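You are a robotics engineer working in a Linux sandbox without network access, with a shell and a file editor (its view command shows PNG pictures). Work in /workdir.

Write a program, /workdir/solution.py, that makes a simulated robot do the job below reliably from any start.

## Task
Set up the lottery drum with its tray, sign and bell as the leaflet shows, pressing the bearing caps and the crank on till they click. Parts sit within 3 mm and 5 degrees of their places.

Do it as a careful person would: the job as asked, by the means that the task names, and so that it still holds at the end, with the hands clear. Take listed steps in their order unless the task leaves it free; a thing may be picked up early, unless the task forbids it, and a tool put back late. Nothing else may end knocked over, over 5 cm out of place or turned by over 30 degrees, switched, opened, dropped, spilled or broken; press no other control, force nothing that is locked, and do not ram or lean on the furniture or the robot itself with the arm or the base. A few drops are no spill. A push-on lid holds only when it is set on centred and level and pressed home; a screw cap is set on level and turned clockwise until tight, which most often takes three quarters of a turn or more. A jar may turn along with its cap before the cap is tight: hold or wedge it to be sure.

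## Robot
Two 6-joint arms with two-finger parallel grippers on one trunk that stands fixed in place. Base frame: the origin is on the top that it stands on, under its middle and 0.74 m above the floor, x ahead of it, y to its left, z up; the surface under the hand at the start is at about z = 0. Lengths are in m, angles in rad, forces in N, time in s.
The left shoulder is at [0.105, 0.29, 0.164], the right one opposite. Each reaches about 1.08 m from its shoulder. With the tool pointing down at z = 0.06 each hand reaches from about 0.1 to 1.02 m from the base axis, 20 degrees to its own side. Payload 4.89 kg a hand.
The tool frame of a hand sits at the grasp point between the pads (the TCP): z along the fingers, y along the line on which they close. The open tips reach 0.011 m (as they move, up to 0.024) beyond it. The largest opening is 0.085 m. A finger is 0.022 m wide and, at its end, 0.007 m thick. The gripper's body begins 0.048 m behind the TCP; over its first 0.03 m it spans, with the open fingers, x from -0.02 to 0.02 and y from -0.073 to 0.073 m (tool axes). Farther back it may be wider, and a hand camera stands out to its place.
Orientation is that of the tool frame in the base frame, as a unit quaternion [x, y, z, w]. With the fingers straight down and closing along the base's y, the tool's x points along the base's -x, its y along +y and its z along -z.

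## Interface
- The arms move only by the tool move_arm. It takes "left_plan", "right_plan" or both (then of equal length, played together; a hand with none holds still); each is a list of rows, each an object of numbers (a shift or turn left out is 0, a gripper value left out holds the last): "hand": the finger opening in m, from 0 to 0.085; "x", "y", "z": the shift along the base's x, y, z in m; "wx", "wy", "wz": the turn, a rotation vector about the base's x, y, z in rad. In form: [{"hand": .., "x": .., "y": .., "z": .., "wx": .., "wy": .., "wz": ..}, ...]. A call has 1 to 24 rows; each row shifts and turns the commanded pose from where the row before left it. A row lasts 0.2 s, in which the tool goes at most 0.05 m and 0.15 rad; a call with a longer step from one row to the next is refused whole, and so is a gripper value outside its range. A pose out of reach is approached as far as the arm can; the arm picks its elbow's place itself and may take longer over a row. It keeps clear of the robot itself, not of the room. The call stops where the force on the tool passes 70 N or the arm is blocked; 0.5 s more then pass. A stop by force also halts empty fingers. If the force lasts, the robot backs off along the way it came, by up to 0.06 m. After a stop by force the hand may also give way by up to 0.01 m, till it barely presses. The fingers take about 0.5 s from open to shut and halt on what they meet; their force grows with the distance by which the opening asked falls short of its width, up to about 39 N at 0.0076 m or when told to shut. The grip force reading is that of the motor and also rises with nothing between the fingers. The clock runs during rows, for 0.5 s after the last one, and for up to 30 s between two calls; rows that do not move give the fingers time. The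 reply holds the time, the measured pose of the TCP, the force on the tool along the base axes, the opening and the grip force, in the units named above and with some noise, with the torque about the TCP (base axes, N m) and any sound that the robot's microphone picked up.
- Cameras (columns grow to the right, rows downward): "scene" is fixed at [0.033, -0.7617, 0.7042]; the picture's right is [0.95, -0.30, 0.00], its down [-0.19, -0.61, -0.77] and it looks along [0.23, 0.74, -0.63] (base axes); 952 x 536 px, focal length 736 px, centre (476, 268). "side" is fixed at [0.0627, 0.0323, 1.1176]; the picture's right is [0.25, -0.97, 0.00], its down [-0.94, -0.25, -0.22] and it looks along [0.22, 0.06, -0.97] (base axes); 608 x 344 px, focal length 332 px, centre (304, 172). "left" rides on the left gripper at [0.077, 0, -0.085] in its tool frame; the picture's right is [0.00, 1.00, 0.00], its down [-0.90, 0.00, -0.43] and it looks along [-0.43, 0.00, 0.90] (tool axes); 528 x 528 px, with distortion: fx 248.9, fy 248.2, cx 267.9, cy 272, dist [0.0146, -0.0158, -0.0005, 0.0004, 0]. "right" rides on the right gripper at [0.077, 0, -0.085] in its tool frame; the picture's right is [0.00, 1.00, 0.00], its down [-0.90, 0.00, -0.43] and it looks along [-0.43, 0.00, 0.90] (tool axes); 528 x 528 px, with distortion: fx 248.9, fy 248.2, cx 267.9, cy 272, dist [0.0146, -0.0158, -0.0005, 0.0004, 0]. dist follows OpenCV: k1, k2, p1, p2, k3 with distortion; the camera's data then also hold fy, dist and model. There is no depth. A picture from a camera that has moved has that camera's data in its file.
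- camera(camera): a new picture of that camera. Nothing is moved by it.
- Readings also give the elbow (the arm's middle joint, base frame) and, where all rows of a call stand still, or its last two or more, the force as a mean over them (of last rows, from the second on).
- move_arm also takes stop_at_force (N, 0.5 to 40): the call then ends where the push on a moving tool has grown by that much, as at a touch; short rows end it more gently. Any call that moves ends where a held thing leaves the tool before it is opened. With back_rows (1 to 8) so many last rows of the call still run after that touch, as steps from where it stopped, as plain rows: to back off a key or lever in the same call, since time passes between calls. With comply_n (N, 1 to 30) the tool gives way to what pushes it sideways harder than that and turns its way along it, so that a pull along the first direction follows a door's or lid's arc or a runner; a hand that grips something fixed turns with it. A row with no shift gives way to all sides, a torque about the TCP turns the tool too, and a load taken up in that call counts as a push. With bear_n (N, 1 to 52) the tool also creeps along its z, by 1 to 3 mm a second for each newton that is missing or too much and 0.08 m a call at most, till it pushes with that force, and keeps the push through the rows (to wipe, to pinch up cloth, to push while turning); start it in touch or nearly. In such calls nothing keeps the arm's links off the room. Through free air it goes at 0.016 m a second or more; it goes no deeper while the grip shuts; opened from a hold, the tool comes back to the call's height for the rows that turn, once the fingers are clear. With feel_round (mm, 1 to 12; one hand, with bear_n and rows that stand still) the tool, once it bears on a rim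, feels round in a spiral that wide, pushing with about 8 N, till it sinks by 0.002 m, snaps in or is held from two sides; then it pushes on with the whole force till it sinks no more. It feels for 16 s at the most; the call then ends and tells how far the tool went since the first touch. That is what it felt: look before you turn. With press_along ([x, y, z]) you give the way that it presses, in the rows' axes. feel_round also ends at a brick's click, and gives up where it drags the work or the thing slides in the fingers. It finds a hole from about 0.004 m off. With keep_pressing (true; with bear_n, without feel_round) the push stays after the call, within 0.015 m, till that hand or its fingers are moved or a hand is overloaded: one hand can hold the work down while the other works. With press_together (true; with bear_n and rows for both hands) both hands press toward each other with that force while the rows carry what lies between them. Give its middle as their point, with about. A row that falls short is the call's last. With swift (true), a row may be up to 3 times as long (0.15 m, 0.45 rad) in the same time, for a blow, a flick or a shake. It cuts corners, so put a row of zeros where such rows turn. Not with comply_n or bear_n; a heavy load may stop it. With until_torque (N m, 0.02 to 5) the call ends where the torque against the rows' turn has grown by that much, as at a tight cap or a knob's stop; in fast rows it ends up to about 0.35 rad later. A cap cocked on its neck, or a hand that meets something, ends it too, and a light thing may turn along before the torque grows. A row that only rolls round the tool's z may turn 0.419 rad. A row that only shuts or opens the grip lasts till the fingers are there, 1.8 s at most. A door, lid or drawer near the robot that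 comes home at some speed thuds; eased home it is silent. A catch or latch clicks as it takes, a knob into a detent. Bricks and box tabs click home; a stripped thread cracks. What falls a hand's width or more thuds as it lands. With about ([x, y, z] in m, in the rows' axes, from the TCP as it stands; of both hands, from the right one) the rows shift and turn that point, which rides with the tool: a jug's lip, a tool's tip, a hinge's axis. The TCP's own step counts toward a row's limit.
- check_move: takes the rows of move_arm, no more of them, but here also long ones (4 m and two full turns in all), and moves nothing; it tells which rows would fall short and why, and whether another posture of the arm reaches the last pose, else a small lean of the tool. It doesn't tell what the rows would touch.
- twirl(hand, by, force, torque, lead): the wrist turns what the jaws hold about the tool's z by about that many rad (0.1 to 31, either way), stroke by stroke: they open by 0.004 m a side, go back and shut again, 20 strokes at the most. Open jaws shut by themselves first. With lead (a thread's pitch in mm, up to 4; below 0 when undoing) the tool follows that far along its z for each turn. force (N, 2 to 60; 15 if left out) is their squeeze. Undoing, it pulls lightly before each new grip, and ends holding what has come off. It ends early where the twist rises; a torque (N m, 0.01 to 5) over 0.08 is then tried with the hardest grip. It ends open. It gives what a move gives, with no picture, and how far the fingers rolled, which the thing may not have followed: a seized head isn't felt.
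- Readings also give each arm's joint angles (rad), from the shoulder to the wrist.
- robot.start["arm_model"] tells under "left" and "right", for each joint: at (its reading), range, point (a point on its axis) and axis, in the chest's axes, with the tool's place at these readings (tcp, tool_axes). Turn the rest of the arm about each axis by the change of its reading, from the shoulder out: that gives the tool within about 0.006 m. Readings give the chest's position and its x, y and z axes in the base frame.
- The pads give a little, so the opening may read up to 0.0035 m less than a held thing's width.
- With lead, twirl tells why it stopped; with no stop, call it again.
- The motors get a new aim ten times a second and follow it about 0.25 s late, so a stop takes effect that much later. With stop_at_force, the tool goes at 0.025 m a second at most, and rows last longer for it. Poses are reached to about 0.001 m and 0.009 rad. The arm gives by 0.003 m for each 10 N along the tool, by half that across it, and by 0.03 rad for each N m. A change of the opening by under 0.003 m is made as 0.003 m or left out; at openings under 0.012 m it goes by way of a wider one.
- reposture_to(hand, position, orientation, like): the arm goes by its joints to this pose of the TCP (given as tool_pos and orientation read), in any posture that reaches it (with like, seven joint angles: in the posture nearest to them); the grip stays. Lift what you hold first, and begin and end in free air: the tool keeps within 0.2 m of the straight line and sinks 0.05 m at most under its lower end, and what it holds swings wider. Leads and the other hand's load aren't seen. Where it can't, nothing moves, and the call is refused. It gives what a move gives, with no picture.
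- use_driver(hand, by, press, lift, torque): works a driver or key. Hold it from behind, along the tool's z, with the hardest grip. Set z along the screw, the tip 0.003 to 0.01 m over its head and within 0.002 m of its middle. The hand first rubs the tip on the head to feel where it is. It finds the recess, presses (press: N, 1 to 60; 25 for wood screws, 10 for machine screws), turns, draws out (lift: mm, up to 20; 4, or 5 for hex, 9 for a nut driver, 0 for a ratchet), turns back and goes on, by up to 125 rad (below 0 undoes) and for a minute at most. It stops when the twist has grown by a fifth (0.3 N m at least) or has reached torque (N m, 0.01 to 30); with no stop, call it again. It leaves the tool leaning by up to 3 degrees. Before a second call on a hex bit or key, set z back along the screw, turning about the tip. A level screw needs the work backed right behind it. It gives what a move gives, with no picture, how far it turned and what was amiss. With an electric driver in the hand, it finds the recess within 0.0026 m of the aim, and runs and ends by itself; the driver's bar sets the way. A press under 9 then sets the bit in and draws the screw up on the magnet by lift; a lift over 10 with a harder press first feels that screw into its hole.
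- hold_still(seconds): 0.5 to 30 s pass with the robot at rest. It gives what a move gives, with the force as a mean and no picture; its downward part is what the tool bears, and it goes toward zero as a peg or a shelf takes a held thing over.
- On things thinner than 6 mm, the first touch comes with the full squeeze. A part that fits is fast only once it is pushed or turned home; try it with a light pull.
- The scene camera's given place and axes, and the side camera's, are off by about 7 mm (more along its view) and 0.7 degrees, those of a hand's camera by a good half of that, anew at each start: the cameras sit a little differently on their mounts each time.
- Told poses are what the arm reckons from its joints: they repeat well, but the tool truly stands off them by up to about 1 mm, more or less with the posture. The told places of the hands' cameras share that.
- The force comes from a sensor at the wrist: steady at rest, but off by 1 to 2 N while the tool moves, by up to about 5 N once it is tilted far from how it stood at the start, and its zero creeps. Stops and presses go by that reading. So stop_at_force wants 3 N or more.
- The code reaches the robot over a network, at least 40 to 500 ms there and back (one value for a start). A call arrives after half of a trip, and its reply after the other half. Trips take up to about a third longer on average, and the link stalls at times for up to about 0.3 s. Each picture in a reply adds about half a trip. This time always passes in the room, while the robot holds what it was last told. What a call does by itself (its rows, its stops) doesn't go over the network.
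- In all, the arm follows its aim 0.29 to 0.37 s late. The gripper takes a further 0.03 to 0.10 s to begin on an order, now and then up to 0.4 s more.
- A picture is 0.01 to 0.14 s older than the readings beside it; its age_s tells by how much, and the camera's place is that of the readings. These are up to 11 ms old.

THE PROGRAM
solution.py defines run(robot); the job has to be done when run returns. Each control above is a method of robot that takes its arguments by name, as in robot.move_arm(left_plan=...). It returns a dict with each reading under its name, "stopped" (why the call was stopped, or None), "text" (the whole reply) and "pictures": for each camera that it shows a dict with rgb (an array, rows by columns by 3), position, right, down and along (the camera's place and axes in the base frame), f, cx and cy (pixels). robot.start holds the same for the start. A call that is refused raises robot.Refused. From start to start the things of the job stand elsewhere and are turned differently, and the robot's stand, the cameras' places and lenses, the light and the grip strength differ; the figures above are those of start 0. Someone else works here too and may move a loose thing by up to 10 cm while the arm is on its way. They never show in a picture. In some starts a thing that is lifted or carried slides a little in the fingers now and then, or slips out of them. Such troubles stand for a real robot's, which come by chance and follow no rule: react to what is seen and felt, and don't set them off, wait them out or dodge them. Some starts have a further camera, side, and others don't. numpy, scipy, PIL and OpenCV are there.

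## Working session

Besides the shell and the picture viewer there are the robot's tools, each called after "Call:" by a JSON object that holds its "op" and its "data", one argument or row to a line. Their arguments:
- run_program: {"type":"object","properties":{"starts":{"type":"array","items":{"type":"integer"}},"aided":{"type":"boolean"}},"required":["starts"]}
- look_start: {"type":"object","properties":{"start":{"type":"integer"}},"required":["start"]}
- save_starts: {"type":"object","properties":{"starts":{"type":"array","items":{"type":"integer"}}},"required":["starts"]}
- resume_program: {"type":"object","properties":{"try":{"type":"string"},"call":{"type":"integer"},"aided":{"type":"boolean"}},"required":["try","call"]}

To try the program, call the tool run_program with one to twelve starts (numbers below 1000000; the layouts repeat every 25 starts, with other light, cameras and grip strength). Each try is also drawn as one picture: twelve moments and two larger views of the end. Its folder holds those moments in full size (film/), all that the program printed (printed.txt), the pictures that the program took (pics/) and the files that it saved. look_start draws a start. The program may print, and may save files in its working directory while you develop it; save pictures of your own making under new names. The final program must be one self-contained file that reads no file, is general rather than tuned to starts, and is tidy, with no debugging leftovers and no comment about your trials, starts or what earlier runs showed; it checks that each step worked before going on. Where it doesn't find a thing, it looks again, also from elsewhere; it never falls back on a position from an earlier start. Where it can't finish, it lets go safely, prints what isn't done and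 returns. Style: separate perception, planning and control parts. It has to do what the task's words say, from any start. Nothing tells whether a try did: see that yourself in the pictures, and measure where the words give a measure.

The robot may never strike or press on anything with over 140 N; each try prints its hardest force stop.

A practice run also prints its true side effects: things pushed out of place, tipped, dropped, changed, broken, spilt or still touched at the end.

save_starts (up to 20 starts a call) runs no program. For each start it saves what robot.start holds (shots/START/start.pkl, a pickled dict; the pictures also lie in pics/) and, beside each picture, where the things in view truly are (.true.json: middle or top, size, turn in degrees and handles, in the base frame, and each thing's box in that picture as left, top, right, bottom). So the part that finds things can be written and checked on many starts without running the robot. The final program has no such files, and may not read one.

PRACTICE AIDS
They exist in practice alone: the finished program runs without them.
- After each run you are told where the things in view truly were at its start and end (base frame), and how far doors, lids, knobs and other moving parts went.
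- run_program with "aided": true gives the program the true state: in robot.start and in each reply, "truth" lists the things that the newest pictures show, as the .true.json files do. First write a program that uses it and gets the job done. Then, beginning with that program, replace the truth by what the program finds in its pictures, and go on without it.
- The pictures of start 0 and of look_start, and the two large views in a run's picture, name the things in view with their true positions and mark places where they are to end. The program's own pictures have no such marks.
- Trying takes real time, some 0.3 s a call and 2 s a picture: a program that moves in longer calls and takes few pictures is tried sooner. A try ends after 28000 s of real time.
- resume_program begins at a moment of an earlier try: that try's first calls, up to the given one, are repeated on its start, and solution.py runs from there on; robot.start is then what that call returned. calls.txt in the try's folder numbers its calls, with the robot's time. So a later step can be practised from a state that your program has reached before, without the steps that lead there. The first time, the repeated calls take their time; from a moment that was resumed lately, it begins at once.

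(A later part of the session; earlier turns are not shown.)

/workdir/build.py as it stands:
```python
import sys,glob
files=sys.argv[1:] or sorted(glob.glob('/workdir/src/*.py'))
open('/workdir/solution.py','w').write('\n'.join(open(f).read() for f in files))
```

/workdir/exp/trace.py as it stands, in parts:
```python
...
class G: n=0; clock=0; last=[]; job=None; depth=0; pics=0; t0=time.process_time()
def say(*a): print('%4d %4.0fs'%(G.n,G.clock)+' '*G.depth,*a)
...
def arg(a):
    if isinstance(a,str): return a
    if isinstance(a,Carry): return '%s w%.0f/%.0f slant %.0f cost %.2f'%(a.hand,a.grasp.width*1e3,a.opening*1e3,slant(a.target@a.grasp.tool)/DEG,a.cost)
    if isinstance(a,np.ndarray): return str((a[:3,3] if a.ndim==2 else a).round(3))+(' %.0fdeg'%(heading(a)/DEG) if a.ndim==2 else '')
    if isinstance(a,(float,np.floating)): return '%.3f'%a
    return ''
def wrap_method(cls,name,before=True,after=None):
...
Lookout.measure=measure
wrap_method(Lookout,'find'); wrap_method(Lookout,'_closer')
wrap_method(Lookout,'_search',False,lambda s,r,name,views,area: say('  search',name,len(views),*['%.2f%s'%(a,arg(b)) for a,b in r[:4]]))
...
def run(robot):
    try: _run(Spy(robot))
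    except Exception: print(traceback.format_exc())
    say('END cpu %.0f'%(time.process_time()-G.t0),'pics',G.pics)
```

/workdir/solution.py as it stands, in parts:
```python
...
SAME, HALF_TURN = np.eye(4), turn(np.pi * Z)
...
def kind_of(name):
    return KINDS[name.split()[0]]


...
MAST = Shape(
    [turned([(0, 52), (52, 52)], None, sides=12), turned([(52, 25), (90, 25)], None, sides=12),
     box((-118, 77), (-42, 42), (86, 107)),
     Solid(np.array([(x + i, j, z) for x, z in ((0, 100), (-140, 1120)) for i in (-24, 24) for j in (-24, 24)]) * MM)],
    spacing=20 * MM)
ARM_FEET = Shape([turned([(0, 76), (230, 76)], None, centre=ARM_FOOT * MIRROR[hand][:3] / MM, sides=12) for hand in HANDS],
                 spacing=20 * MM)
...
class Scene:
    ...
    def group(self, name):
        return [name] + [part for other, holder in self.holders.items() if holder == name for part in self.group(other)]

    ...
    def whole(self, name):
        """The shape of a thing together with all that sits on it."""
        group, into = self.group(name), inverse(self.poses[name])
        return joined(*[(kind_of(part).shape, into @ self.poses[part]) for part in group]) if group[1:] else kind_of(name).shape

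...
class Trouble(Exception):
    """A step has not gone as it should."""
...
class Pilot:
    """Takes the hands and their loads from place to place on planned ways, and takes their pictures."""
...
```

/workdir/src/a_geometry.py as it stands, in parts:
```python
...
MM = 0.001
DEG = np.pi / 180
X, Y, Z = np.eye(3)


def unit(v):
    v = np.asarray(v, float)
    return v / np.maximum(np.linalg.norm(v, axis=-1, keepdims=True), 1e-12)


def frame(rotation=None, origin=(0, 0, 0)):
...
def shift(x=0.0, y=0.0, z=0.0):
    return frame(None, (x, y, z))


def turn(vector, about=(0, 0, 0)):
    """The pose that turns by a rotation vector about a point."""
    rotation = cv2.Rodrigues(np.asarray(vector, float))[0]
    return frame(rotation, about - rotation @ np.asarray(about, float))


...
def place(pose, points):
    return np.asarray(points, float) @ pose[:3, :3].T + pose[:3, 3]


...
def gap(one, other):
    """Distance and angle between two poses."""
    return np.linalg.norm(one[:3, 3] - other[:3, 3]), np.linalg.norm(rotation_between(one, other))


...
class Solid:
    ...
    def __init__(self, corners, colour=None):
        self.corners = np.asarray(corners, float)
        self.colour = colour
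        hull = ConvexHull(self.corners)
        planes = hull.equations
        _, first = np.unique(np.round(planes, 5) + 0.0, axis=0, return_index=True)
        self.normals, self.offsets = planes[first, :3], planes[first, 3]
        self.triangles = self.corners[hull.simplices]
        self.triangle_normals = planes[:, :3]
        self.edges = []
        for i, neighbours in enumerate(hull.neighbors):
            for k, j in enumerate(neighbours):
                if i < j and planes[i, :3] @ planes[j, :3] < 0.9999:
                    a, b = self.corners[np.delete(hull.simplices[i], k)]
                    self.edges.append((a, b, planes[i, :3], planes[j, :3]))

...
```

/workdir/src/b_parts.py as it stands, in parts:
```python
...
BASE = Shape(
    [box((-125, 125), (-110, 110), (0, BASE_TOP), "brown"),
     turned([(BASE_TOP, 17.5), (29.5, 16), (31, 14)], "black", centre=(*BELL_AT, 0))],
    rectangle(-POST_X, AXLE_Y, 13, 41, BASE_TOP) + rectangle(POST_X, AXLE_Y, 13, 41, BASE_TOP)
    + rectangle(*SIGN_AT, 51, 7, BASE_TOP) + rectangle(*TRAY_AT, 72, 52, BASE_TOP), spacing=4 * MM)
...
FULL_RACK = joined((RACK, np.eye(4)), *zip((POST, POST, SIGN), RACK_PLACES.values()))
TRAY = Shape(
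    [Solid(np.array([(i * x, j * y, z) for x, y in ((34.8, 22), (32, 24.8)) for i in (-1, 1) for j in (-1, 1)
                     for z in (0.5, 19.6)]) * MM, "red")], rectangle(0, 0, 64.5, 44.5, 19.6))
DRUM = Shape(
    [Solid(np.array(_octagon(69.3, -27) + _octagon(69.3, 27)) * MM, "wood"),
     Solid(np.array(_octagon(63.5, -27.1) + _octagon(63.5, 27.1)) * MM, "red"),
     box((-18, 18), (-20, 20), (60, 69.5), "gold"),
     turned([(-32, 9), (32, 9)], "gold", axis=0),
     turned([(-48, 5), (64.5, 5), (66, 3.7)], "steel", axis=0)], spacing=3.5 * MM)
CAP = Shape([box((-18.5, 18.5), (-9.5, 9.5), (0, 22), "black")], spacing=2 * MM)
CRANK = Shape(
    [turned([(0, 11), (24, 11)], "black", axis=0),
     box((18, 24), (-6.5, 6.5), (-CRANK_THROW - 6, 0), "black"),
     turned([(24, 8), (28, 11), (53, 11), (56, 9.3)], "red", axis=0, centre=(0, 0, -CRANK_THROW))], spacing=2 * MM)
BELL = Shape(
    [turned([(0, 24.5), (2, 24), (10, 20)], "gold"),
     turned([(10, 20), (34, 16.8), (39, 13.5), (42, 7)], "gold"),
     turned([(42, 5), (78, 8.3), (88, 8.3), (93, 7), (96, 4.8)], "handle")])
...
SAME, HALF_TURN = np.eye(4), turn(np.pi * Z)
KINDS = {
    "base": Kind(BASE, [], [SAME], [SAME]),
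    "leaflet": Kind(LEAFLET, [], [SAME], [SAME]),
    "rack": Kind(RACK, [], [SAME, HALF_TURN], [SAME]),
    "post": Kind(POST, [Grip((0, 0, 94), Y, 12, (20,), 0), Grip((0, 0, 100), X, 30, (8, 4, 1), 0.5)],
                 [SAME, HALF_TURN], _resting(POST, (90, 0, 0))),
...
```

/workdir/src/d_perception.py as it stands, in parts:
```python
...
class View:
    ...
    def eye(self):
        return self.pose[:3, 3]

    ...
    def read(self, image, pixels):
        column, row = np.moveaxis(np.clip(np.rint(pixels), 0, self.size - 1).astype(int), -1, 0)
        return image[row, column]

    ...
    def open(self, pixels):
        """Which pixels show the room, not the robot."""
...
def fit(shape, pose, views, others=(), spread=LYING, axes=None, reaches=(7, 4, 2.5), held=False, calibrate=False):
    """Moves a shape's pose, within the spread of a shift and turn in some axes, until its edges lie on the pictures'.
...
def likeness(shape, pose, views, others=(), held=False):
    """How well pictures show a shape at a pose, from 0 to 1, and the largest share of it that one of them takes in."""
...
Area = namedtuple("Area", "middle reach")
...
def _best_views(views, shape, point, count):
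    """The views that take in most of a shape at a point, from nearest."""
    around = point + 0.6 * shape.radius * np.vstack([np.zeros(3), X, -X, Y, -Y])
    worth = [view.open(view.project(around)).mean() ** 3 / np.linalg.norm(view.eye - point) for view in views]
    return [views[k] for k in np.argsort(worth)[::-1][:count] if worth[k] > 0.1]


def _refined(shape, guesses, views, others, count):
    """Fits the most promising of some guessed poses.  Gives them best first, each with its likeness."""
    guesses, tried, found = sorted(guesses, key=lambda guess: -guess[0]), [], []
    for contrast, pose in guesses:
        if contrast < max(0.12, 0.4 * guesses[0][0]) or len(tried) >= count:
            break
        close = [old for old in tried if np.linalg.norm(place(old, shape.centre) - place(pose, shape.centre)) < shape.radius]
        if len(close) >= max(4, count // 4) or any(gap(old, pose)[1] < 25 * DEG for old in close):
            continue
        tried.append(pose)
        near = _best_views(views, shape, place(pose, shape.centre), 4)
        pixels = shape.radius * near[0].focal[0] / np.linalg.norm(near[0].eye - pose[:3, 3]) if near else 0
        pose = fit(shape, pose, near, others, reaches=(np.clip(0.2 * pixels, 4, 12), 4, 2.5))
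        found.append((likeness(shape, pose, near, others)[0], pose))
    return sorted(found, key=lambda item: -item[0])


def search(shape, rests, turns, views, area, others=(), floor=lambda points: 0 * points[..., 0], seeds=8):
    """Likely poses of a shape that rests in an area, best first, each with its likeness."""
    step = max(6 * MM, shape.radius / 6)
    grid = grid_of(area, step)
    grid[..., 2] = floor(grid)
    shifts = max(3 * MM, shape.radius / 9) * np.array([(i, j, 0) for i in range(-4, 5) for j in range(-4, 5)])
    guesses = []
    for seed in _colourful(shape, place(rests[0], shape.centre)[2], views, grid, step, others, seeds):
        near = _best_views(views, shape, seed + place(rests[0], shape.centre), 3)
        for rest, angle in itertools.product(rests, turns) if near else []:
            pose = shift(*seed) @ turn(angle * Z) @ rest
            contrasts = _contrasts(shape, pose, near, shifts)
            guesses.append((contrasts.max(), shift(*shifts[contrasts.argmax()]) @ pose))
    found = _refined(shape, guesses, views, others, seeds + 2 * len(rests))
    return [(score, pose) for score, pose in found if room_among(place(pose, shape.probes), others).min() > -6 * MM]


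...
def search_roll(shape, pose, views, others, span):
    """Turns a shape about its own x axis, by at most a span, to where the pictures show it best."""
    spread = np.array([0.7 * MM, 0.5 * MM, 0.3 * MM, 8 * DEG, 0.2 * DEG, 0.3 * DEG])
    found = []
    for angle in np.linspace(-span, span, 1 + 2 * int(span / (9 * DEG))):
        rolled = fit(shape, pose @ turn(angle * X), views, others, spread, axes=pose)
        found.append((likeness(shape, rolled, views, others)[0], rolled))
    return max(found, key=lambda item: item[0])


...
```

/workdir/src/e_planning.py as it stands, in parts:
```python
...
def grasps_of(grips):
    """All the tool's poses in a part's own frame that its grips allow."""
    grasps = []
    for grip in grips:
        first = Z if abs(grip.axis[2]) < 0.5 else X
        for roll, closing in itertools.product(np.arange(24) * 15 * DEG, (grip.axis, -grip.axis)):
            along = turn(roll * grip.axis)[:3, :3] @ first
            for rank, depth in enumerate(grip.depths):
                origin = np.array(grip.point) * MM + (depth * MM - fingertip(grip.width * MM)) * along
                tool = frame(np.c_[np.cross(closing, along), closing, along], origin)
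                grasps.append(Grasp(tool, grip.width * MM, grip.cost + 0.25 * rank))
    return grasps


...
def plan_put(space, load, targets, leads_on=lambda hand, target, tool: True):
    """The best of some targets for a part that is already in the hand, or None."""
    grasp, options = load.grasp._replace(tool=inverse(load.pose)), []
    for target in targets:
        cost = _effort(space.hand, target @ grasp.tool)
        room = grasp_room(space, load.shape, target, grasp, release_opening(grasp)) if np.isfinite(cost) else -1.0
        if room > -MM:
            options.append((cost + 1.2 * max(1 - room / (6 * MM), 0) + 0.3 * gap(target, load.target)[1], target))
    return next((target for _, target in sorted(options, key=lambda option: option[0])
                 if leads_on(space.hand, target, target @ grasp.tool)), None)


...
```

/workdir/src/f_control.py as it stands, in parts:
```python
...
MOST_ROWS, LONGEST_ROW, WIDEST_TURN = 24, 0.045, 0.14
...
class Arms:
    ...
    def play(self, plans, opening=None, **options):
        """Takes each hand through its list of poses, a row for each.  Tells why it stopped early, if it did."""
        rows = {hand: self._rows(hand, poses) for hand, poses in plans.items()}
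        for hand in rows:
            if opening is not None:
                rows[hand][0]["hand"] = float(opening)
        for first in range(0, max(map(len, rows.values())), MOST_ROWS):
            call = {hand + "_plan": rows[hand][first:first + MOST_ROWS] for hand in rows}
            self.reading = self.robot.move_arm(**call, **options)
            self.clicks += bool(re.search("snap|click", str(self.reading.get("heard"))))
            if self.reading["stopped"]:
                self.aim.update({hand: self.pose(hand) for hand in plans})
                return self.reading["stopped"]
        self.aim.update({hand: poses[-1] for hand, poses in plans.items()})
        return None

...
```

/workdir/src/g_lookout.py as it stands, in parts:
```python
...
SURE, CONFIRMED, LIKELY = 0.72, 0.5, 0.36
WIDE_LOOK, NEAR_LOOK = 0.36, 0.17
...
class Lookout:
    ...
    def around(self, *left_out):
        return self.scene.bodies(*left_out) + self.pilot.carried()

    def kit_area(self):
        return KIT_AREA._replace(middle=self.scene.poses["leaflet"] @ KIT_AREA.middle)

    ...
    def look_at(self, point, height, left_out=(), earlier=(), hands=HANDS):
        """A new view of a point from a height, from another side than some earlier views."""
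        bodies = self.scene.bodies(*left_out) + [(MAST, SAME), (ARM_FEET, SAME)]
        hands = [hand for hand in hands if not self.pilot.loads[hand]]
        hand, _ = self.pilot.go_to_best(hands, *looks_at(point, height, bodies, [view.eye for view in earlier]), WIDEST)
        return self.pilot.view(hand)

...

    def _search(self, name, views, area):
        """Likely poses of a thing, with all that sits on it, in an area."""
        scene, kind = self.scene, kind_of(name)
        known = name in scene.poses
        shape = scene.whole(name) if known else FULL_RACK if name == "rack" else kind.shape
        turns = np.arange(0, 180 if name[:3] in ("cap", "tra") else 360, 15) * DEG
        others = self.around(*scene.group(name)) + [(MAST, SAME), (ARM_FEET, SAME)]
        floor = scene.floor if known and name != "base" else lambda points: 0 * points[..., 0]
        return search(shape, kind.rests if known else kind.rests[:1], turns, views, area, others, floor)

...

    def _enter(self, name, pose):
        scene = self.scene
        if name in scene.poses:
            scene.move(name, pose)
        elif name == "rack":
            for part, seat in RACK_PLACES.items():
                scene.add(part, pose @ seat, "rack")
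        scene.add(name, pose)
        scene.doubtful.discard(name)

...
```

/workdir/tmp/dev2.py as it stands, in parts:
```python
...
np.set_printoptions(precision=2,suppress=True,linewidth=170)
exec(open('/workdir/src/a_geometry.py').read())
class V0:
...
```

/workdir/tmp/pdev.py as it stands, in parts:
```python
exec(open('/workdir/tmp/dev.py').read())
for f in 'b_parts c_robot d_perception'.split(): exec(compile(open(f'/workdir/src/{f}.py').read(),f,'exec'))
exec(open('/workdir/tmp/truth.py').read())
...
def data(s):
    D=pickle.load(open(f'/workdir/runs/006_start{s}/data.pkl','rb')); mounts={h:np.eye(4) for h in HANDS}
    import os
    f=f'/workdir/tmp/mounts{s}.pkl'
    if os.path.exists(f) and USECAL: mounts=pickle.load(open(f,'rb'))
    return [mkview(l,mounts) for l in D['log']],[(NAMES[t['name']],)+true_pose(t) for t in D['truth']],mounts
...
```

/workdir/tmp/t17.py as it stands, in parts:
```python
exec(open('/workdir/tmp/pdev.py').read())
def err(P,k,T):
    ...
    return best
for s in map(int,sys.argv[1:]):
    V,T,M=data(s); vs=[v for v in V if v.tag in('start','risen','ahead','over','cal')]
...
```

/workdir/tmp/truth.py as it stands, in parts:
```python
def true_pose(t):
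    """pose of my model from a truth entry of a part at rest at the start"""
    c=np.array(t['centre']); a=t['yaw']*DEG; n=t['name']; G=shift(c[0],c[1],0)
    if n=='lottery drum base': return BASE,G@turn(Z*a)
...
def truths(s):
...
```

```bash
cd /workdir && cat > tmp/t24.py <<'EOF'
exec(open('/workdir/tmp/pdev.py').read())
exec(open('/workdir/tmp/t17.py').read().split('for s in map')[0].split('\n',1)[1])
rng=np.random.default_rng(0); R={}
for s in map(int,sys.argv[1:]):
    V,T,M=data(s)
    for k,shape,turns in(('base',BASE,range(0,360,15)),('rack',FULL_RACK,range(0,360,15)),('drum',DRUM,range(0,360,15)),('tray',TRAY,range(0,180,15)),('bell',BELL,[0]),('crank',CRANK,range(0,360,15)),('cap',CAP,range(0,180,15))):
        P=[t[2] for t in T if t[0]==k][0]; others=[(t[1],t[2]) for t in T if t[2] is not P and not(k=='rack' and t[0] in('post','sign'))]
        vs=[v for v in V if v.tag=='cal']; vs=[v for v in vs if likeness(shape,P,[v],others)[1]>0.7]
        vs=sorted(vs,key=lambda v:np.linalg.norm(v.eye-P[:3,3]))[:1]
        if not vs: continue
        t=time.time(); F=search(shape,KINDS[k].rests[:1],np.array(turns)*DEG,vs,Area(shift(*P[:2,3]+rng.uniform(-.07,.07,2)),(0.2,0.2)),others)
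        R.setdefault(k,[]).append(' '.join('%.2f%s'%(f[0],str(err(f[1],k,T)).replace(' ','')) for f in F[:1])+'/%.2f'%likeness(shape,fit(shape,P if k!='rack' or err(P,k,T)[1]<90 else P@HALF_TURN,vs,others),vs,others)[0])
for k,v in R.items(): print(k,*v)
EOF
(python tmp/t24.py 25 26 27 28 29 30 > tmp/o1.txt &  python tmp/t24.py 31 32 33 34 35 36 > tmp/o2.txt; wait); cat tmp/o1.txt tmp/o2.txt
```

```text
base 0.85(1,0)/0.85 0.85(0,0)/0.85 0.86(1,1)/0.86 0.83(1,0)/0.83 0.78(0,0)/0.78 0.79(0,1)/0.79
rack 0.46(4,172)/0.84 0.64(4,2)/0.81 0.83(1,0)/0.83 0.69(4,3)/0.90 0.84(1,0)/0.84 0.29(14,157)/0.78
drum 0.78(2,0)/0.78 0.83(2,0)/0.83 0.84(1,1)/0.83 0.65(1,2)/0.80 0.83(3,0)/0.83 0.74(2,0)/0.74
tray 0.78(1,1)/0.78 0.91(1,0)/0.93 0.77(2,0)/0.77 0.80(3,0)/0.79 0.89(1,0)/0.89 0.77(1,1)/0.77
bell 0.61(8,0)/0.79 0.74(3,0)/0.76 0.60(7,0)/0.76 0.57(8,0)/0.84 0.68(1,0)/0.69
crank 0.78(1,1)/0.80 0.80(1,0)/0.80 0.80(2,1)/0.80 0.81(2,0)/0.81 0.85(1,0)/0.85 0.80(2,1)/0.80
cap 0.97(2,0)/0.97 0.94(1,1)/0.94 0.97(1,1)/0.98 0.59(5,13)/0.69 0.93(1,0)/0.93 0.68(3,9)/0.84
base 0.77(2,0)/0.77 0.68(2,1)/0.87 0.65(2,1)/0.75 0.78(1,0)/0.78 0.78(0,0)/0.78 0.78(1,0)/0.78
rack 0.78(2,0)/0.78 0.85(2,0)/0.85 0.83(2,0)/0.83 0.85(3,0)/0.85 0.84(3,0)/0.84 0.33(31,168)/0.87
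drum 0.64(3,0)/0.65 0.76(1,0)/0.76 0.79(1,0)/0.79 0.69(4,1)/0.69 0.81(2,0)/0.81 0.77(1,180)/0.85
tray 0.80(3,1)/0.80 0.90(1,0)/0.91 0.89(1,0)/0.90 0.94(6,1)/0.94 0.88(2,1)/0.88 0.85(2,1)/0.85
bell 0.57(9,0)/0.74 0.79(2,0)/0.80 0.78(1,0)/0.78 0.85(2,0)/0.84 0.82(1,0)/0.82 0.80(2,0)/0.80
crank 0.50(2,6)/0.84 0.74(3,2)/0.85 0.87(1,0)/0.87 0.83(2,1)/0.83 0.83(1,0)/0.83 0.86(1,0)/0.86
cap 0.65(208,80)/0.89 0.92(2,0)/0.92 0.99(2,1)/0.99 0.47(5,19)/0.71 0.94(1,0)/0.94
```

```bash
cd /workdir && python - <<'EOF'
p='src/d_perception.py'
s=open(p).read()
i=s.index('def _refined('); j=s.index('def search(')
s=s[:i]+'''def _scored(shape, pose, views, others):
    """Fits a rough pose in the views that show it best.  Gives its likeness and the fitted pose."""
    near = _best_views(views, shape, place(pose, shape.centre), 4)
    pixels = shape.radius * near[0].focal[0] / np.linalg.norm(near[0].eye - pose[:3, 3]) if near else 0
    pose = fit(shape, pose, near, others, reaches=(np.clip(0.2 * pixels, 5, 10), 4, 2.5))
    return likeness(shape, pose, near, others)[0], pose


def polish(shape, pose, views, others):
    """Fits a pose and poses around it, the half-turned one too, for as long as that improves the likeness."""
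    best, step = _scored(shape, pose, views, others), max(4 * MM, shape.radius / 11)
    for _ in range(4):
        score, pose = best
        changes = [shift(*step * way) for way in (X, -X, Y, -Y)] + [turn(np.pi * Z, pose[:3, 3])]
        changes += [turn(angle * DEG * Z, place(pose, shape.centre)) for angle in (-9, 9)]
        best = max([best] + [_scored(shape, change @ pose, views, others) for change in changes], key=first)
        if best[0] < score + 0.02:
            break
    return best


def _refined(shape, guesses, views, others, count):
    """Fits the most promising of some guessed poses.  Gives them best first, each with its likeness."""
    guesses, tried, found = sorted(guesses, key=first, reverse=True), [], []

    def beside(one, other):
        return np.linalg.norm(place(one, shape.centre) - place(other, shape.centre)) < shape.radius

    for contrast, pose in guesses:
        if contrast < max(0.12, 0.4 * guesses[0][0]) or len(tried) >= count:
            break
        close = [old for old in tried if beside(old, pose)]
        if len(close) < max(4, count // 3) and not any(gap(old, pose)[1] < 25 * DEG for old in close):
            tried.append(pose)
            found.append(_scored(shape, pose, views, others))
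    found.sort(key=first, reverse=True)
    for index, (score, pose) in enumerate(found):
        if index == 0 or (score > 0.6 * found[0][0] and sum(beside(pose, other) for _, other in found[:index]) < 2):
            found[index] = max(found[index], polish(shape, pose, views, others), key=first)
    return sorted(found, key=first, reverse=True)


'''+s[j:]
s=s.replace('key=lambda item: item[0]','key=first')
open(p,'w').write(s)
import re
for f in 'e_planning f_control g_lookout h_fitter'.split():
    s=open(f'src/{f}.py').read()
    s=s.replace('key=lambda item: item[0]','key=first').replace('key=lambda option: option[0]','key=first')
    s=s.replace('''        first = Z if abs(grip.axis[2]) < 0.5 else X''','''        across = Z if abs(grip.axis[2]) < 0.5 else X''').replace('[:3, :3] @ first','[:3, :3] @ across')
    s=s.replace('for first in range(0, max(map(len, rows.values())), MOST_ROWS):','for start in range(0, max(map(len, rows.values())), MOST_ROWS):').replace('rows[hand][first:first + MOST_ROWS]','rows[hand][start:start + MOST_ROWS]')
    open(f'src/{f}.py','w').write(s)
s=open('src/a_geometry.py').read()
s=s.replace('''X, Y, Z = np.eye(3)

''','''X, Y, Z = np.eye(3)


def first(entry):
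    """What a score or cost with its subject is sorted by."""
    return entry[0]

''').replace('''        _, first = np.unique(np.round(planes, 5) + 0.0, axis=0, return_index=True)
        self.normals, self.offsets = planes[first, :3], planes[first, 3]''','''        _, distinct = np.unique(np.round(planes, 5) + 0.0, axis=0, return_index=True)
        self.normals, self.offsets = planes[distinct, :3], planes[distinct, 3]''')
open('src/a_geometry.py','w').write(s)
EOF
grep -n "first" src/*.py | grep -v "key=first" | grep -v '"""'; (time python tmp/t24.py 25 26 27 28 29 30 > tmp/o1.txt &  python tmp/t24.py 31 32 33 34 35 36 > tmp/o2.txt; wait); cat tmp/o1.txt tmp/o2.txt
```

```text
src/a_geometry.py:26:def first(entry):
src/b_parts.py:72:# fingertips may go beyond the point (mm, best first), and what the grip costs compared with the best one.
base 0.85(1,0)/0.85 0.85(0,0)/0.85 0.86(1,1)/0.86 0.83(1,0)/0.83 0.78(0,0)/0.78 0.79(0,1)/0.79
rack 0.84(2,0)/0.84 0.81(2,0)/0.81 0.84(1,0)/0.83 0.90(1,0)/0.90 0.84(1,0)/0.84 0.28(14,157)/0.78
drum 0.78(2,0)/0.78 0.83(2,0)/0.83 0.83(1,1)/0.83 0.80(2,0)/0.80 0.83(3,0)/0.83 0.74(2,1)/0.74
tray 0.79(2,1)/0.78 0.93(1,0)/0.93 0.78(2,0)/0.77 0.80(3,0)/0.79 0.91(1,0)/0.89 0.77(1,1)/0.77
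bell 0.81(1,0)/0.79 0.83(3,0)/0.76 0.78(1,0)/0.76 0.85(2,0)/0.84 0.70(1,0)/0.69
crank 0.80(1,0)/0.80 0.80(1,0)/0.80 0.80(2,1)/0.80 0.81(2,0)/0.81 0.85(1,0)/0.85 0.80(2,1)/0.80
cap 0.97(2,0)/0.97 0.95(1,1)/0.94 0.98(1,1)/0.98 0.81(2,1)/0.69 0.93(1,0)/0.93 0.87(1,1)/0.84
base 0.77(2,0)/0.77 0.87(0,0)/0.87 0.75(1,0)/0.75 0.78(1,0)/0.78 0.78(0,0)/0.78 0.78(0,0)/0.78
rack 0.78(2,0)/0.78 0.85(2,0)/0.85 0.83(2,0)/0.83 0.85(3,0)/0.85 0.84(3,0)/0.84 0.87(0,0)/0.87
drum 0.65(3,0)/0.65 0.76(1,0)/0.76 0.79(1,0)/0.79 0.69(4,1)/0.69 0.82(3,0)/0.81 0.84(1,0)/0.85
tray 0.80(3,1)/0.80 0.91(2,0)/0.91 0.90(1,0)/0.90 0.95(6,1)/0.94 0.89(2,1)/0.88 0.85(2,1)/0.85
bell 0.74(2,0)/0.74 0.80(2,0)/0.80 0.79(1,0)/0.78 0.87(2,0)/0.84 0.82(1,0)/0.82 0.83(2,0)/0.80
crank 0.84(1,0)/0.84 0.85(1,0)/0.85 0.87(1,0)/0.87 0.83(2,1)/0.83 0.83(1,0)/0.83 0.86(1,0)/0.86
cap 0.71(214,29)/0.89 0.93(2,1)/0.92 0.99(2,1)/0.99 0.47(5,20)/0.71 0.95(1,0)/0.94
real	0m48.444s
user	0m48.203s
sys	0m0.427s
```

```bash
cd /workdir && python - <<'EOF'
def sub(f,a,b):
    s=open(f).read(); assert s.count(a)==1,(f,a,s.count(a)); open(f,'w').write(s.replace(a,b))
g='src/g_lookout.py'
s=open(g).read()
i=s.index('    def _search('); j=s.index('    def _enter(')
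s=s[:i]+'''    def _sought(self, name):
        """The shape to look for under a name, and the things that may hide it."""
        scene = self.scene
        shape = scene.whole(name) if name in scene.poses else FULL_RACK if name == "rack" else kind_of(name).shape
        return shape, self.around(*scene.group(name)) + [(MAST, SAME), (ARM_FEET, SAME)]

    def _search(self, name, views, area):
        """Likely poses of a thing, with all that sits on it, in an area.  One that has been lost may lie any way up."""
        (shape, others), kind, lost = self._sought(name), kind_of(name), name in self.scene.poses
        turns = np.arange(0, 360 / len(kind.twins) if shape is kind.shape else 360, 15) * DEG
        floor = self.scene.floor if lost and name != "base" else lambda points: 0 * points[..., 0]
        return search(shape, kind.rests if lost else kind.rests[:1], turns, views, area, others, floor)

    def _closer(self, name, pose):
        """Looks at a likely pose from two sides.  Gives the best pose around there, its likeness and the views."""
        shape, others = self._sought(name)
        point, views = place(pose, shape.centre), []
        for _ in range(2):
            views.append(self.look_at(point, NEAR_LOOK + 0.1 * (shape.radius > 0.08), self.scene.group(name), views))
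        found = self._search(name, views, Area(shift(*point[:2]), (0.03 + shape.radius,) * 2))
        return *max(found + [polish(shape, pose, views, others)], key=first), views

    def find(self, name, views=None, sure=SURE):
        """Looks for a thing, first where it was last and then all over the table, until the pictures confirm it."""
        scene, views, checked = self.scene, [] if views is None else views, []
        spots, centre = self.spots()[2 if views else 0:], kind_of(name).shape.centre
        if name in scene.poses:
            last = place(scene.poses[name], centre) * (1, 1, 0) + 0.02 * Z
            spots = [last, last] + sorted(spots, key=lambda spot: np.linalg.norm(spot - last))
        for spot in [None] * bool(views) + spots:
            with contextlib.suppress(Trouble):
                if spot is not None:
                    views.append(self.look_at(spot, 0.28, scene.group(name), views[-2:]))
                area = self.kit_area() if spot is None else Area(shift(*spot[:2]), (0.2, 0.2))
                for score, pose in self._search(name, views, area)[:6]:
                    point = place(pose, centre)
                    if score < LIKELY or any(np.linalg.norm(point - other) < 0.025 for other in checked):
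                        continue
                    if score < sure:
                        checked.append(point)
                        score, pose, close = self._closer(name, pose)
                        views += close
                    if score > CONFIRMED:
                        return self._enter(name, pose)
        raise Trouble(f"the {name} is not to be found")

'''+s[j:]
open(g,'w').write(s)
t='exp/trace.py'
sub(t,"wrap_method(Lookout,'find'); wrap_method(Lookout,'_closer')","""wrap_method(Lookout,'find'); wrap_method(Lookout,'_closer',True,lambda s,r,*a: say('  closer %.2f'%r[0],arg(r[1])))
LOG={}
_view=Pilot.view
def view(s,hand,picture=None):
    v=_view(s,hand,picture); v.n=G.n
    LOG[G.n,hand]=dict(hand=hand,read={k:x for k,x in s.arms.reading.items() if k not in('pictures','truth','arm_model')},mount=s.mounts[hand].copy(),poses=dict(s.scene.poses),holders=dict(s.scene.holders),loads={h:l and (l.name,l.pose,l.seen) for h,l in s.loads.items()},truth=G.last)
    return v
Pilot.view=view""")
sub(t,"    say('END cpu","    pickle.dump(LOG,open('views.pkl','wb'))\n    say('END cpu")
EOF
python build.py src/*.py exp/trace.py && python -c "exec(open('/workdir/solution.py').read())"
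```

```text
(no output)
```

Call:
{"op": "run_program", "data": {
  "starts": [0],
  "aided": true
}}

```text
start 0: the program ran to its end; ended at 694 s after 299 calls; force stops 0; side effects: none; picture: runs/017_start0/film.png
truly, at the start (base frame, m): lottery drum base middle [0.409, 0.011, 0.016], turned -82.0 degrees; drum post middle [0.43, 0.295, 0.074], turned 29.0 degrees; drum post middle [0.456, 0.247, 0.074], turned 29.0 degrees; lottery drum middle [0.452, -0.213, 0.069], turned 92.0 degrees; ball tray middle [0.188, -0.053, 0.01], turned 2.0 degrees; hand bell middle [0.348, -0.351, 0.048], turned -112.0 degrees; prize sign middle [0.403, 0.343, 0.06], turned 29.0 degrees; bearing cap middle [0.179, 0.058, 0.011], turned -93.0 degrees; bearing cap middle [0.268, 0.34, 0.011], turned -128.0 degrees; drum crank middle [0.312, -0.241, 0.011], turned -150.0 degrees; lottery drum leaflet middle [0.641, 0.052, 0.133], turned -84.0 degrees; post rack middle [0.43, 0.295, 0.012], turned -61.0 degrees
truly, at the end (base frame, m): lottery drum base middle [0.406, 0.009, 0.016], turned -80.0 degrees; drum post middle [0.447, -0.023, 0.072], turned 10.0 degrees; drum post middle [0.434, 0.055, 0.072], turned 10.0 degrees; lottery drum middle [0.443, 0.006, 0.117], turned -171.0 degrees; ball tray middle [0.334, -0.004, 0.027], turned -79.0 degrees; hand bell middle [0.348, -0.351, 0.048], turned -112.0 degrees; prize sign middle [0.403, 0.343, 0.06], turned 29.0 degrees; bearing cap middle [0.179, 0.058, 0.011], turned -93.0 degrees; bearing cap middle [0.435, 0.056, 0.14], turned 9.0 degrees; drum crank middle [0.312, -0.241, 0.011], turned -150.0 degrees
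 0.06 0.01] 109deg 0.44[0.53 0.08 0.01] 8deg 0.34[ 0.53  0.07 -0.  ] 122deg 0.34[0.52 0.06 0.01] 79deg
 273  596s    closer 0.45 [0.52 0.06 0.01] 109deg
 279  609s    looked at [0.43 0.05 0.02] from [0.36 0.19 0.36]
 279  609s    search cap 1 6 0.42[0.52 0.06 0.01] 109deg 0.39[0.52 0.08 0.01] 19deg 0.35[0.53 0.1  0.02] -84deg 0.35[0.53 0.07 0.02] 5deg
 279  609s  _closer cap 1 [0.52 0.08 0.01] 19deg
 286  634s     looked at [0.53 0.07 0.01] from [0.52 0.06 0.26]
 290  643s     looked at [0.53 0.07 0.01] from [0.61 0.18 0.25]
 290  643s     search cap 1 2 0.44[0.53 0.06 0.02] 96deg 0.44[ 0.53  0.06 -0.  ] -84deg 0.42[0.52 0.09 0.01] 96deg 0.33[0.51 0.1  0.02] 2deg
 290  643s    closer 0.44 [0.53 0.06 0.02] 96deg
 296  656s    looked at [0.34 0.05 0.02] from [0.35 0.04 0.37]
 296  656s    search cap 1 9 0.82[ 0.18  0.06 -0.  ] 86deg 0.82[0.18 0.06 0.02] 87deg 0.72[0.17 0.06 0.01] 87deg 0.35[0.52 0.06 0.01] 107deg
 296  656s   plan_carry None 1.7s
 296  656s   plan_carry None 1.8s
 296  656s   plan_carry None 1.9s
 296  656s   plan_carry None 2.0s
 296  656s   plan_carry None 1.9s
 296  656s   plan_relay None 7.6s
cap 1: no hand can take it to its place.
 296  656s   plan_carry None 1.5s
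 296  656s   plan_carry None 2.0s
 296  656s   plan_carry None 2.0s
 296  656s   plan_carry None 2.0s
 296  656s   plan_carry None 1.9s
 296  656s   plan_relay None 7.8s
cap 1: no hand can take it to its place.
 296  656s   plan_carry None 1.6s
 296  656s   plan_carry None 2.0s
 296  656s   plan_carry None 1.9s
 296  656s   plan_carry None 2.0s
 296  656s   plan_carry None 2.0s
 296  656s   plan_relay None 7.9s
cap 1: no hand can take it to its place.
 296  656s   plan_carry None 1.6s
 296  656s   plan_carry None 2.1s
 296  656s   plan_carry None 2.1s
 296  656s   plan_carry None 2.0s
 296  656s   plan_carry None 1.9s
 296  656s   plan_relay None 8.2s
cap 1: no hand can take it to its place.
 296  656s   plan_carry None 1.6s
 296  656s   plan_carry None 2.0s
 296  656s   plan_carry None 2.1s
 296  656s   plan_carry None 2.0s
 296  656s   plan_carry None 1.8s
 296  656s   plan_relay None 7.9s
cap 1: no hand can take it to its place.
 296  656s   plan_carry None 1.4s
 296  656s   plan_carry None 2.0s
 296  656s   plan_carry None 2.0s
 296  656s   plan_carry None 2.0s
 296  656s   plan_carry None 1.9s
 296  656s   plan_relay None 7.9s
cap 1: no hand can take it to its place.
Stopped: gave up on the cap 1.
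Not done: cap 1, cap 2, crank, sign, bell.
 299  694s END cpu 132 pics 62
```

```bash
cd /workdir && grep -v "plan_carry None" runs/017_start0/printed.txt | cut -c1-230 | head -150
```

```text
   9   10s   looked at [ 0.41 -0.2   0.02] from [ 0.33 -0.2   0.44]
  12   14s   looked at [0.36 0.3  0.02] from [0.35 0.3  0.44]
  12   14s find base
  12   14s    search base 7 0.63[ 0.41  0.01 -0.01] -82deg 0.26[ 0.41  0.01 -0.  ] 98deg 0.21[ 0.42 -0.01  0.  ] 6deg 0.14[ 0.4 -0.   0. ] -167deg
  23   35s   mount right [ 1.5 -3.  -3.  -0.2  0.2  0.1]
  37   63s   mount left [-0.1 -4.2  3.6  0.3 -0.   0. ]
  37   63s find rack
  37   63s    search rack 13 0.75[ 0.43  0.29 -0.01] 29deg 0.35[ 0.44  0.3  -0.  ] -150deg 0.33[ 0.4  -0.49 -0.  ] -0deg 0.31[ 0.36 -0.5  -0.  ] 47deg
  37   63s find drum
  37   63s    search drum 13 0.69[ 0.45 -0.2   0.06] -88deg 0.69[ 0.45 -0.2   0.06] -88deg 0.21[ 0.38 -0.48  0.07] 1deg 0.21[ 0.45 -0.2   0.07] -59deg
  37   63s  _closer drum [ 0.45 -0.2   0.06] -88deg
  40   81s     looked at [ 0.45 -0.21  0.06] from [ 0.46 -0.21  0.35]
  43   84s     looked at [ 0.45 -0.21  0.06] from [ 0.6  -0.13  0.32]
  43   84s     search drum 2 0.77[ 0.45 -0.2   0.07] -87deg 0.77[ 0.45 -0.2   0.07] -87deg 0.16[ 0.46 -0.21  0.07] 117deg 0.16[ 0.45 -0.2   0.07] -60deg
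  43   84s    closer 0.77 [ 0.45 -0.2   0.07] -87deg
  43   84s find tray
  43   84s    search tray 15 0.76[ 0.19 -0.05 -0.01] -178deg 0.76[ 0.19 -0.05 -0.01] 2deg 0.35[ 0.2  -0.05 -0.  ] 103deg 0.33[ 0.19 -0.06 -0.  ] 25deg
  43   84s find bell
  43   84s    search bell 15 0.71[ 0.35 -0.35 -0.  ] -104deg 0.71[ 0.35 -0.35 -0.  ] -164deg 0.68[ 0.35 -0.35 -0.  ] 45deg
  43   84s  _closer bell [ 0.35 -0.35 -0.  ] -104deg
  47   99s     looked at [ 0.35 -0.35  0.04] from [ 0.48 -0.28  0.22]
  53  112s     looked at [ 0.35 -0.35  0.04] from [ 0.28 -0.31  0.27]
  53  112s     search bell 2 0.74[ 0.35 -0.35 -0.  ] -3deg 0.73[ 0.35 -0.35 -0.  ] -117deg
  53  112s    closer 0.74 [ 0.35 -0.35 -0.  ] -3deg
  53  112s find crank
  53  112s    search crank 17 0.72[ 0.32 -0.21  0.01] -59deg 0.27[ 0.34 -0.22  0.01] -89deg 0.25[ 0.3  -0.21  0.01] -34deg
  53  112s  _closer crank [ 0.32 -0.21  0.01] -59deg
  57  123s     looked at [ 0.31 -0.24  0.01] from [ 0.32 -0.25  0.25]
  61  131s     looked at [ 0.31 -0.24  0.01] from [ 0.33 -0.11  0.24]
  61  131s     search crank 2 0.75[ 0.32 -0.2   0.01] -60deg 0.34[ 0.34 -0.21  0.01] -79deg 0.27[ 0.28 -0.2   0.01] -21deg
  61  131s    closer 0.76 [ 0.32 -0.21  0.01] -60deg
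  61  131s find cap 1
  61  131s    search cap 1 19 0.80[ 0.27  0.34 -0.01] 52deg 0.80[ 0.27  0.34 -0.01] 53deg 0.43[ 0.27  0.34 -0.  ] 67deg 0.42[ 0.18  0.06 -0.  ] 109deg
  61  131s find cap 2
  61  131s    search cap 2 19 0.76[ 0.18  0.06 -0.01] 87deg 0.40[ 0.18  0.06 -0.  ] 44deg 0.36[ 0.46  0.35 -0.  ] 98deg 0.29[ 0.17  0.06 -0.  ] 81deg
  61  131s == checkpoint before post 1 cpu 41 pics 17
  61  131s pick post 1 left w12/23 slant 0 cost 0.42
  67  148s    measured post 1 [ 0.6  0.4 -0.2 -0.  -0.   0.1] [0.88 1.  ]
  73  157s    between fingers 0.85 [ 0.5 -0.1 -0.8 -0.  -0.3 -0. ]
  75  159s    between fingers 0.87 [-0.4 -0.  -0.4 -0.   0.1  0. ]
  76  162s seat left [0.44 0.06 0.02] 8deg
  82  176s    in hand 0.91/0.87 bias [-0.4 -0.  -0.4 -0.   0.1  0. ] diff [ 0.3  0.2  0.1 -0.   0.1  0.1] px 0.45 taken [ 0.  0. -0.  0.  0.  0.] w 12.1
  82  176s    truth-model in tool [ 0.5 -0.1 -5.8] tilt 0
  82  176s    measured base [-0.2  0.2  0.4  0.   0.1  0. ] [0.78 0.96]
  82  176s    truth base [ 0.5  0.3 20.9] yaw -0.1 tilt 0 [0.0, 0.031]
  87  186s     > {'stop_at_force': 4.5} stopped: stopped in row 17 (left hand): force [ 0.2 -0.2  1. ]
  87  186s    in seat [ 0.1 -0.1 -1.  -0.2 -0.1 -0. ] force [ 0.3 -0.1  1.1]
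  93  194s   looked at [0.44 0.05 0.07] from [0.36 0.06 0.29]
  93  194s   shows post 1 0.86 1.0
  93  194s   truth post [-277.8   60.9   78.6] yaw 110.9 tilt 0 [0.008, 0.14]
  93  194s   truth post [-39.2  34.2  76.9] yaw 89.9 tilt 0 [0.006, 0.138]
  93  194s == checkpoint before post 2 cpu 42 pics 24
  93  194s pick post 2 left w12/32 slant 0 cost 0.10
  98  201s    measured post 2 [ 0.8  0.5 -0.2 -0.  -0.   0.2] [0.94 1.  ]
 104  211s    between fingers 0.90 [ 0.4 -0.  -0.7  0.  -0.1  0. ]
 106  213s    between fingers 0.92 [ 0.1  0.3 -0.3  0.   0.3  0. ]
 107  216s seat left [ 0.45 -0.02  0.02] 8deg
 113  229s    in hand 0.93/0.92 bias [ 0.1  0.3 -0.3  0.   0.3  0. ] diff [-0.2 -0.  -0.1  0.1  0.  -0. ] px 0.27 taken [0. 0. 0. 0. 0. 0.] w 12.1
 113  229s    truth-model in tool [ 1.1  0.1 -5.4] tilt 1
 113  229s    measured base [ 0.2  0.2 -0.3  0.   0.1 -0. ] [0.8  0.91]
 113  229s    truth base [ 0.3  0.2 21.2] yaw -0.0 tilt 0 [0.0, 0.031]
 118  238s     > {'stop_at_force': 4.5} stopped: stopped in row 8 (left hand): force [0.6 0.3 0.2]
 118  238s     stuck at [ 0.5 -0.5 12.7]
 119  258s     > {'bear_n': 10, 'feel_round': 4} the left tool went since the first touch: [0.0016, 0.001, -0.0008] [-3.   0.7  8.5]
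 122  262s    in seat [ 1.3  1.3 -1.4 -0.1  0.3  0.2] force [ 0.1 -0.6  0.3]
 128  270s   looked at [ 0.45 -0.02  0.07] from [ 0.37 -0.02  0.29]
 128  270s   shows post 2 0.95 1.0
 128  270s   truth post [37.5 35.4 77.2] yaw 90.0 tilt 0 [0.006, 0.138]
 128  270s   truth post [-39.5  34.1  77.1] yaw 90.0 tilt 0 [0.006, 0.138]
 128  270s == checkpoint before tray cpu 44 pics 31
 128  270s pick tray right w50/70 slant 0 cost 0.55
 137  290s    measured tray [ 0.7  0.7 -0.1 -0.   0.  -0.5] [0.83 1.  ]
 143  299s    between fingers 0.69 [-0.5 -0.   0.1  0.  -0.2  0. ]
 145  301s    between fingers 0.65 [-0.   0.  -1.  -0.   0.6  0.1]
 146  304s seat right [0.34 0.   0.01] 98deg
 152  318s    in hand 0.63/0.65 bias [-0.   0.  -1.  -0.   0.6  0.1] diff [-1.   0.1 -1.1 -0.   2.3  0.1] px 0.90 taken [-1.   0.1 -1.1 -0.   2.3  0.1] w 50.0
 152  318s    truth-model in tool [ 0.3 -0.6 -4.7] tilt 1
 152  318s    measured base [-0.7 -0.5 -0.2 -0.1 -0.1 -0.1] [0.46 0.78]
 152  318s    truth base [ 0.1  0.8 21.5] yaw 0.1 tilt 0 [0.0, 0.031]
 157  327s     > {'stop_at_force': 4.5} stopped: stopped in row 8 (right hand): force [0.9 0.6 1. ]
 157  327s     stuck at [ 0.1 -0.2  2.3]
 158  345s     > {'bear_n': 10, 'feel_round': 4} the right tool went since the first touch: [-0.0014, -0.005, -0.0022] [-0.7  2.   6.4]
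 159  346s    in seat [-4.4  2.1 -0.1 -0.  -0.2  2.9] force [ 1.  -1.   2.2]
 165  356s   looked at [0.33 0.   0.02] from [ 0.33 -0.08  0.26]
 165  356s   shows tray 0.5 1.0
 165  356s   truth tray [  5.6 -75.7  32.5] yaw 3.1 tilt 0 [0.017, 0.037]
 165  356s == checkpoint before drum cpu 46 pics 38
 165  356s pick drum right w54/74 slant 0 cost 0.14
 170  364s    measured drum [-0.3  0.6 -1.4 -0.1  0.  -0.3] [0.8 1. ]
 176  374s    between fingers 0.80 [-0.7  0.1 -0.2 -0.   0.   0.1]
 178  376s    between fingers 0.79 [-0.5  0.1 -0.1 -0.1  0.2  0.2]
 179  379s seat right [0.44 0.02 0.11] -82deg
 182  383s    shows cap 2 0.51 0.38
 184  387s    in hand 0.91/0.79 bias [-0.5  0.1 -0.1 -0.1  0.2  0.2] diff [-0.1  0.2  0.2 -0.   0.3  0. ] px 0.39 taken [0. 0. 0. 0. 0. 0.] w 54.0
 184  387s    truth-model in tool [ 0.3 -0.2 -4.7] tilt 90
 184  387s    measured base [ 2.1 -2.8  0.7 -0.  -0.   1.8] [0.65 0.57]
 184  387s    truth base [ 0.5  0.1 20.8] yaw 0.3 tilt 0 [0.0, 0.031]
 189  402s     > {'stop_at_force': 4.5} stopped: stopped in row 3 (right hand): force [ 1.2  0.5 -1.9]
 189  402s    in seat [-0.3  0.2 -0.5 -0.1 -0.1  0.1] force [0.7 0.3 0.8]
 194  407s   looked at [0.44 0.01 0.11] from [0.36 0.01 0.35]
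 194  407s   shows drum 0.68 1.0
 194  407s   truth drum [  8.5  35.3 121.7] yaw 90.3 tilt 90 [0.048, 0.186]
 194  407s == checkpoint before cap 1 cpu 48 pics 45
 194  407s pick cap 1 left w37/57 slant 15 cost 2.01
 202  423s    measured cap 1 [-0.4  1.2  0.2 -0.  -0.  -0.2] [0.89 1.  ]
 208  432s    between fingers 0.57 [ 0.5 -0.1 -0.1  0.  -0.3 -0. ]
 210  435s    between fingers 0.66 [ 0.5  0.1  0.1 -0.1 -1.2  0. ]
 211  438s seat left [0.43 0.05 0.12] -170deg
 217  450s    in hand 0.74/0.66 bias [ 0.5  0.1  0.1 -0.1 -1.2  0. ] diff [ 3.3  0.1 -1.   0.  -8.8 -0.1] px 1.36 taken [ 3.3  0.1 -1.   0.  -8.8 -0.1] w 36.7
 217  450s    truth-model in tool [ 0.6 -0.7 -3.8] tilt 0
 217  450s    measured base [ 1.5  0.3 -0.2 -0.  -0.   0.2] [0.67 0.48]
 217  450s    truth base [-1.  -0.2 20.9] yaw 0.1 tilt 0 [0.0, 0.031]
 222  459s     > {'stop_at_force': 4.5} stopped: stopped in row 5 (left hand): force [ 0.6  0.  -0.5]
 222  459s     stuck at [-0.5 -0.2 11.9]
 223  477s     > {'bear_n': 10, 'feel_round': 4} the left tool went since the first touch: [0.0011, -0.0019, 0.0001] [0.1 0.4 4. ]
 226  481s   ! _slide_in: it did not go into its seat
 226  481s  ! seat: it did not go into its seat
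cap 1: it did not go into its seat.
 227  483s seat left [0.43 0.05 0.12] -170deg
 232  490s    in hand 0.65/0.74 bias [ 0.5  0.1  0.1 -0.1 -1.2  0. ] diff [-2.9  0.1  1.4 -0.   8.4  0. ] px 1.31 taken [-2.9  0.1  1.4 -0.   8.4  0. ] w 36.7
 232  490s    truth-model in tool [ 0.1 -0.1 -5. ] tilt 9
 232  490s    measured base [ 0.9  0.1  0.3  0.  -0.   0. ] [0.64 0.4 ]
 232  490s    truth base [-1.9 -0.3 20.7] yaw 0.1 tilt 0 [0.0, 0.031]
 237  499s     > {'stop_at_force': 4.5} stopped: stopped in row 7 (left hand): force [-0.2  0.   0.5]
 237  499s     stuck at [0.3 0.4 9.9]
 238  511s     > {'bear_n': 10, 'feel_round': 4} stopped: stopped in row 2 (left hand): it sank and bears again, or is held from two sides; the commanded pose is now the measured one | the left tool went since the first touch: [0.
 238  511s    in seat [-1.  -2.6  1.4  1.  -0.8 -0.5] force [-0.8 -0.1  1.6]
 240  515s press_cap cap 1
 244  522s    > {'stop_at_force': 5} stopped: stopped in row 14 (left hand): force [-0.3 -0.3  1.5]
 245  524s  ! press_cap: it does not sit on its post
cap 1: it does not sit on its post.
 245  524s find cap 1
 248  530s    looked at [0.43 0.05 0.02] from [0.36 0.21 0.35]
 248  530s    search cap 1 1 0.65[0.31 0.09 0.04] -132deg 0.63[0.34 0.08 0.04] -159deg 0.57[0.53 0.04 0.02] 97deg 0.57[0.33 0.08 0.04] -136deg
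 248  530s  _closer cap 1 [0.31 0.09 0.04] -132deg
 252  540s     looked at [0.33 0.09 0.04] from [0.29 0.16 0.25]
 258  552s     looked at [0.33 0.09 0.04] from [0.36 0.02 0.26]
 258  552s     search cap 1 2 0.42[0.32 0.07 0.04] 84deg 0.30[0.31 0.07 0.03] 82deg 0.28[0.32 0.08 0.03] 110deg 0.26[0.33 0.07 0.04] 22deg
 258  552s    closer 0.42 [0.32 0.07 0.04] 84deg
 258  552s  _closer cap 1 [0.53 0.04 0.02] 97deg
 267  582s     looked at [0.53 0.04 0.01] from [0.52 0.13 0.28]
 273  596s     looked at [0.53 0.04 0.01] from [ 0.52 -0.21  0.18]
 273  596s     search cap 1 2 0.45[0.52 0.06 0.01] 109deg 0.44[0.53 0.08 0.01] 8deg 0.34[ 0.53  0.07 -0.  ] 122deg 0.34[0.52 0.06 0.01] 79deg
 273  596s    closer 0.45 [0.52 0.06 0.01] 109deg
 279  609s    looked at [0.43 0.05 0.02] from [0.36 0.19 0.36]
 279  609s    search cap 1 6 0.42[0.52 0.06 0.01] 109deg 0.39[0.52 0.08 0.01] 19deg 0.35[0.53 0.1  0.02] -84deg 0.35[0.53 0.07 0.02] 5deg
 279  609s  _closer cap 1 [0.52 0.08 0.01] 19deg
 286  634s     looked at [0.53 0.07 0.01] from [0.52 0.06 0.26]
 290  643s     looked at [0.53 0.07 0.01] from [0.61 0.18 0.25]
 290  643s     search cap 1 2 0.44[0.53 0.06 0.02] 96deg 0.44[ 0.53  0.06 -0.  ] -84deg 0.42[0.52 0.09 0.01] 96deg 0.33[0.51 0.1  0.02] 2deg
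```

```bash
cd /workdir && head -20 runs/017_start0/calls.txt | cut -c1-150; ls runs/017_start0/pics | head -20; cat runs/017_start0/pics/009_right.json 2>/dev/null | head -50
```

```text
1 2.5 s move_arm
2 2.8 s camera
3 3.3 s camera
4 3.8 s check_move
5 5.9 s move_arm
6 6.2 s camera
7 8.2 s check_move
8 9.8 s move_arm
9 10.1 s camera
10 10.6 s check_move
11 14.2 s move_arm
12 14.6 s camera
13 18.3 s check_move
14 20.7 s move_arm
15 21.0 s check_move
16 24.6 s move_arm
17 24.9 s camera
18 25.3 s check_move
19 29.7 s move_arm
20 30.1 s camera
000_left.json
000_left.png
000_right.json
000_right.png
000_scene.json
000_scene.png
000_side.json
000_side.png
002_left.json
002_left.png
003_right.json
003_right.png
007_right.json
007_right.png
010_right.json
010_right.png
014_right.json
014_right.png
020_right.json
020_right.png
```

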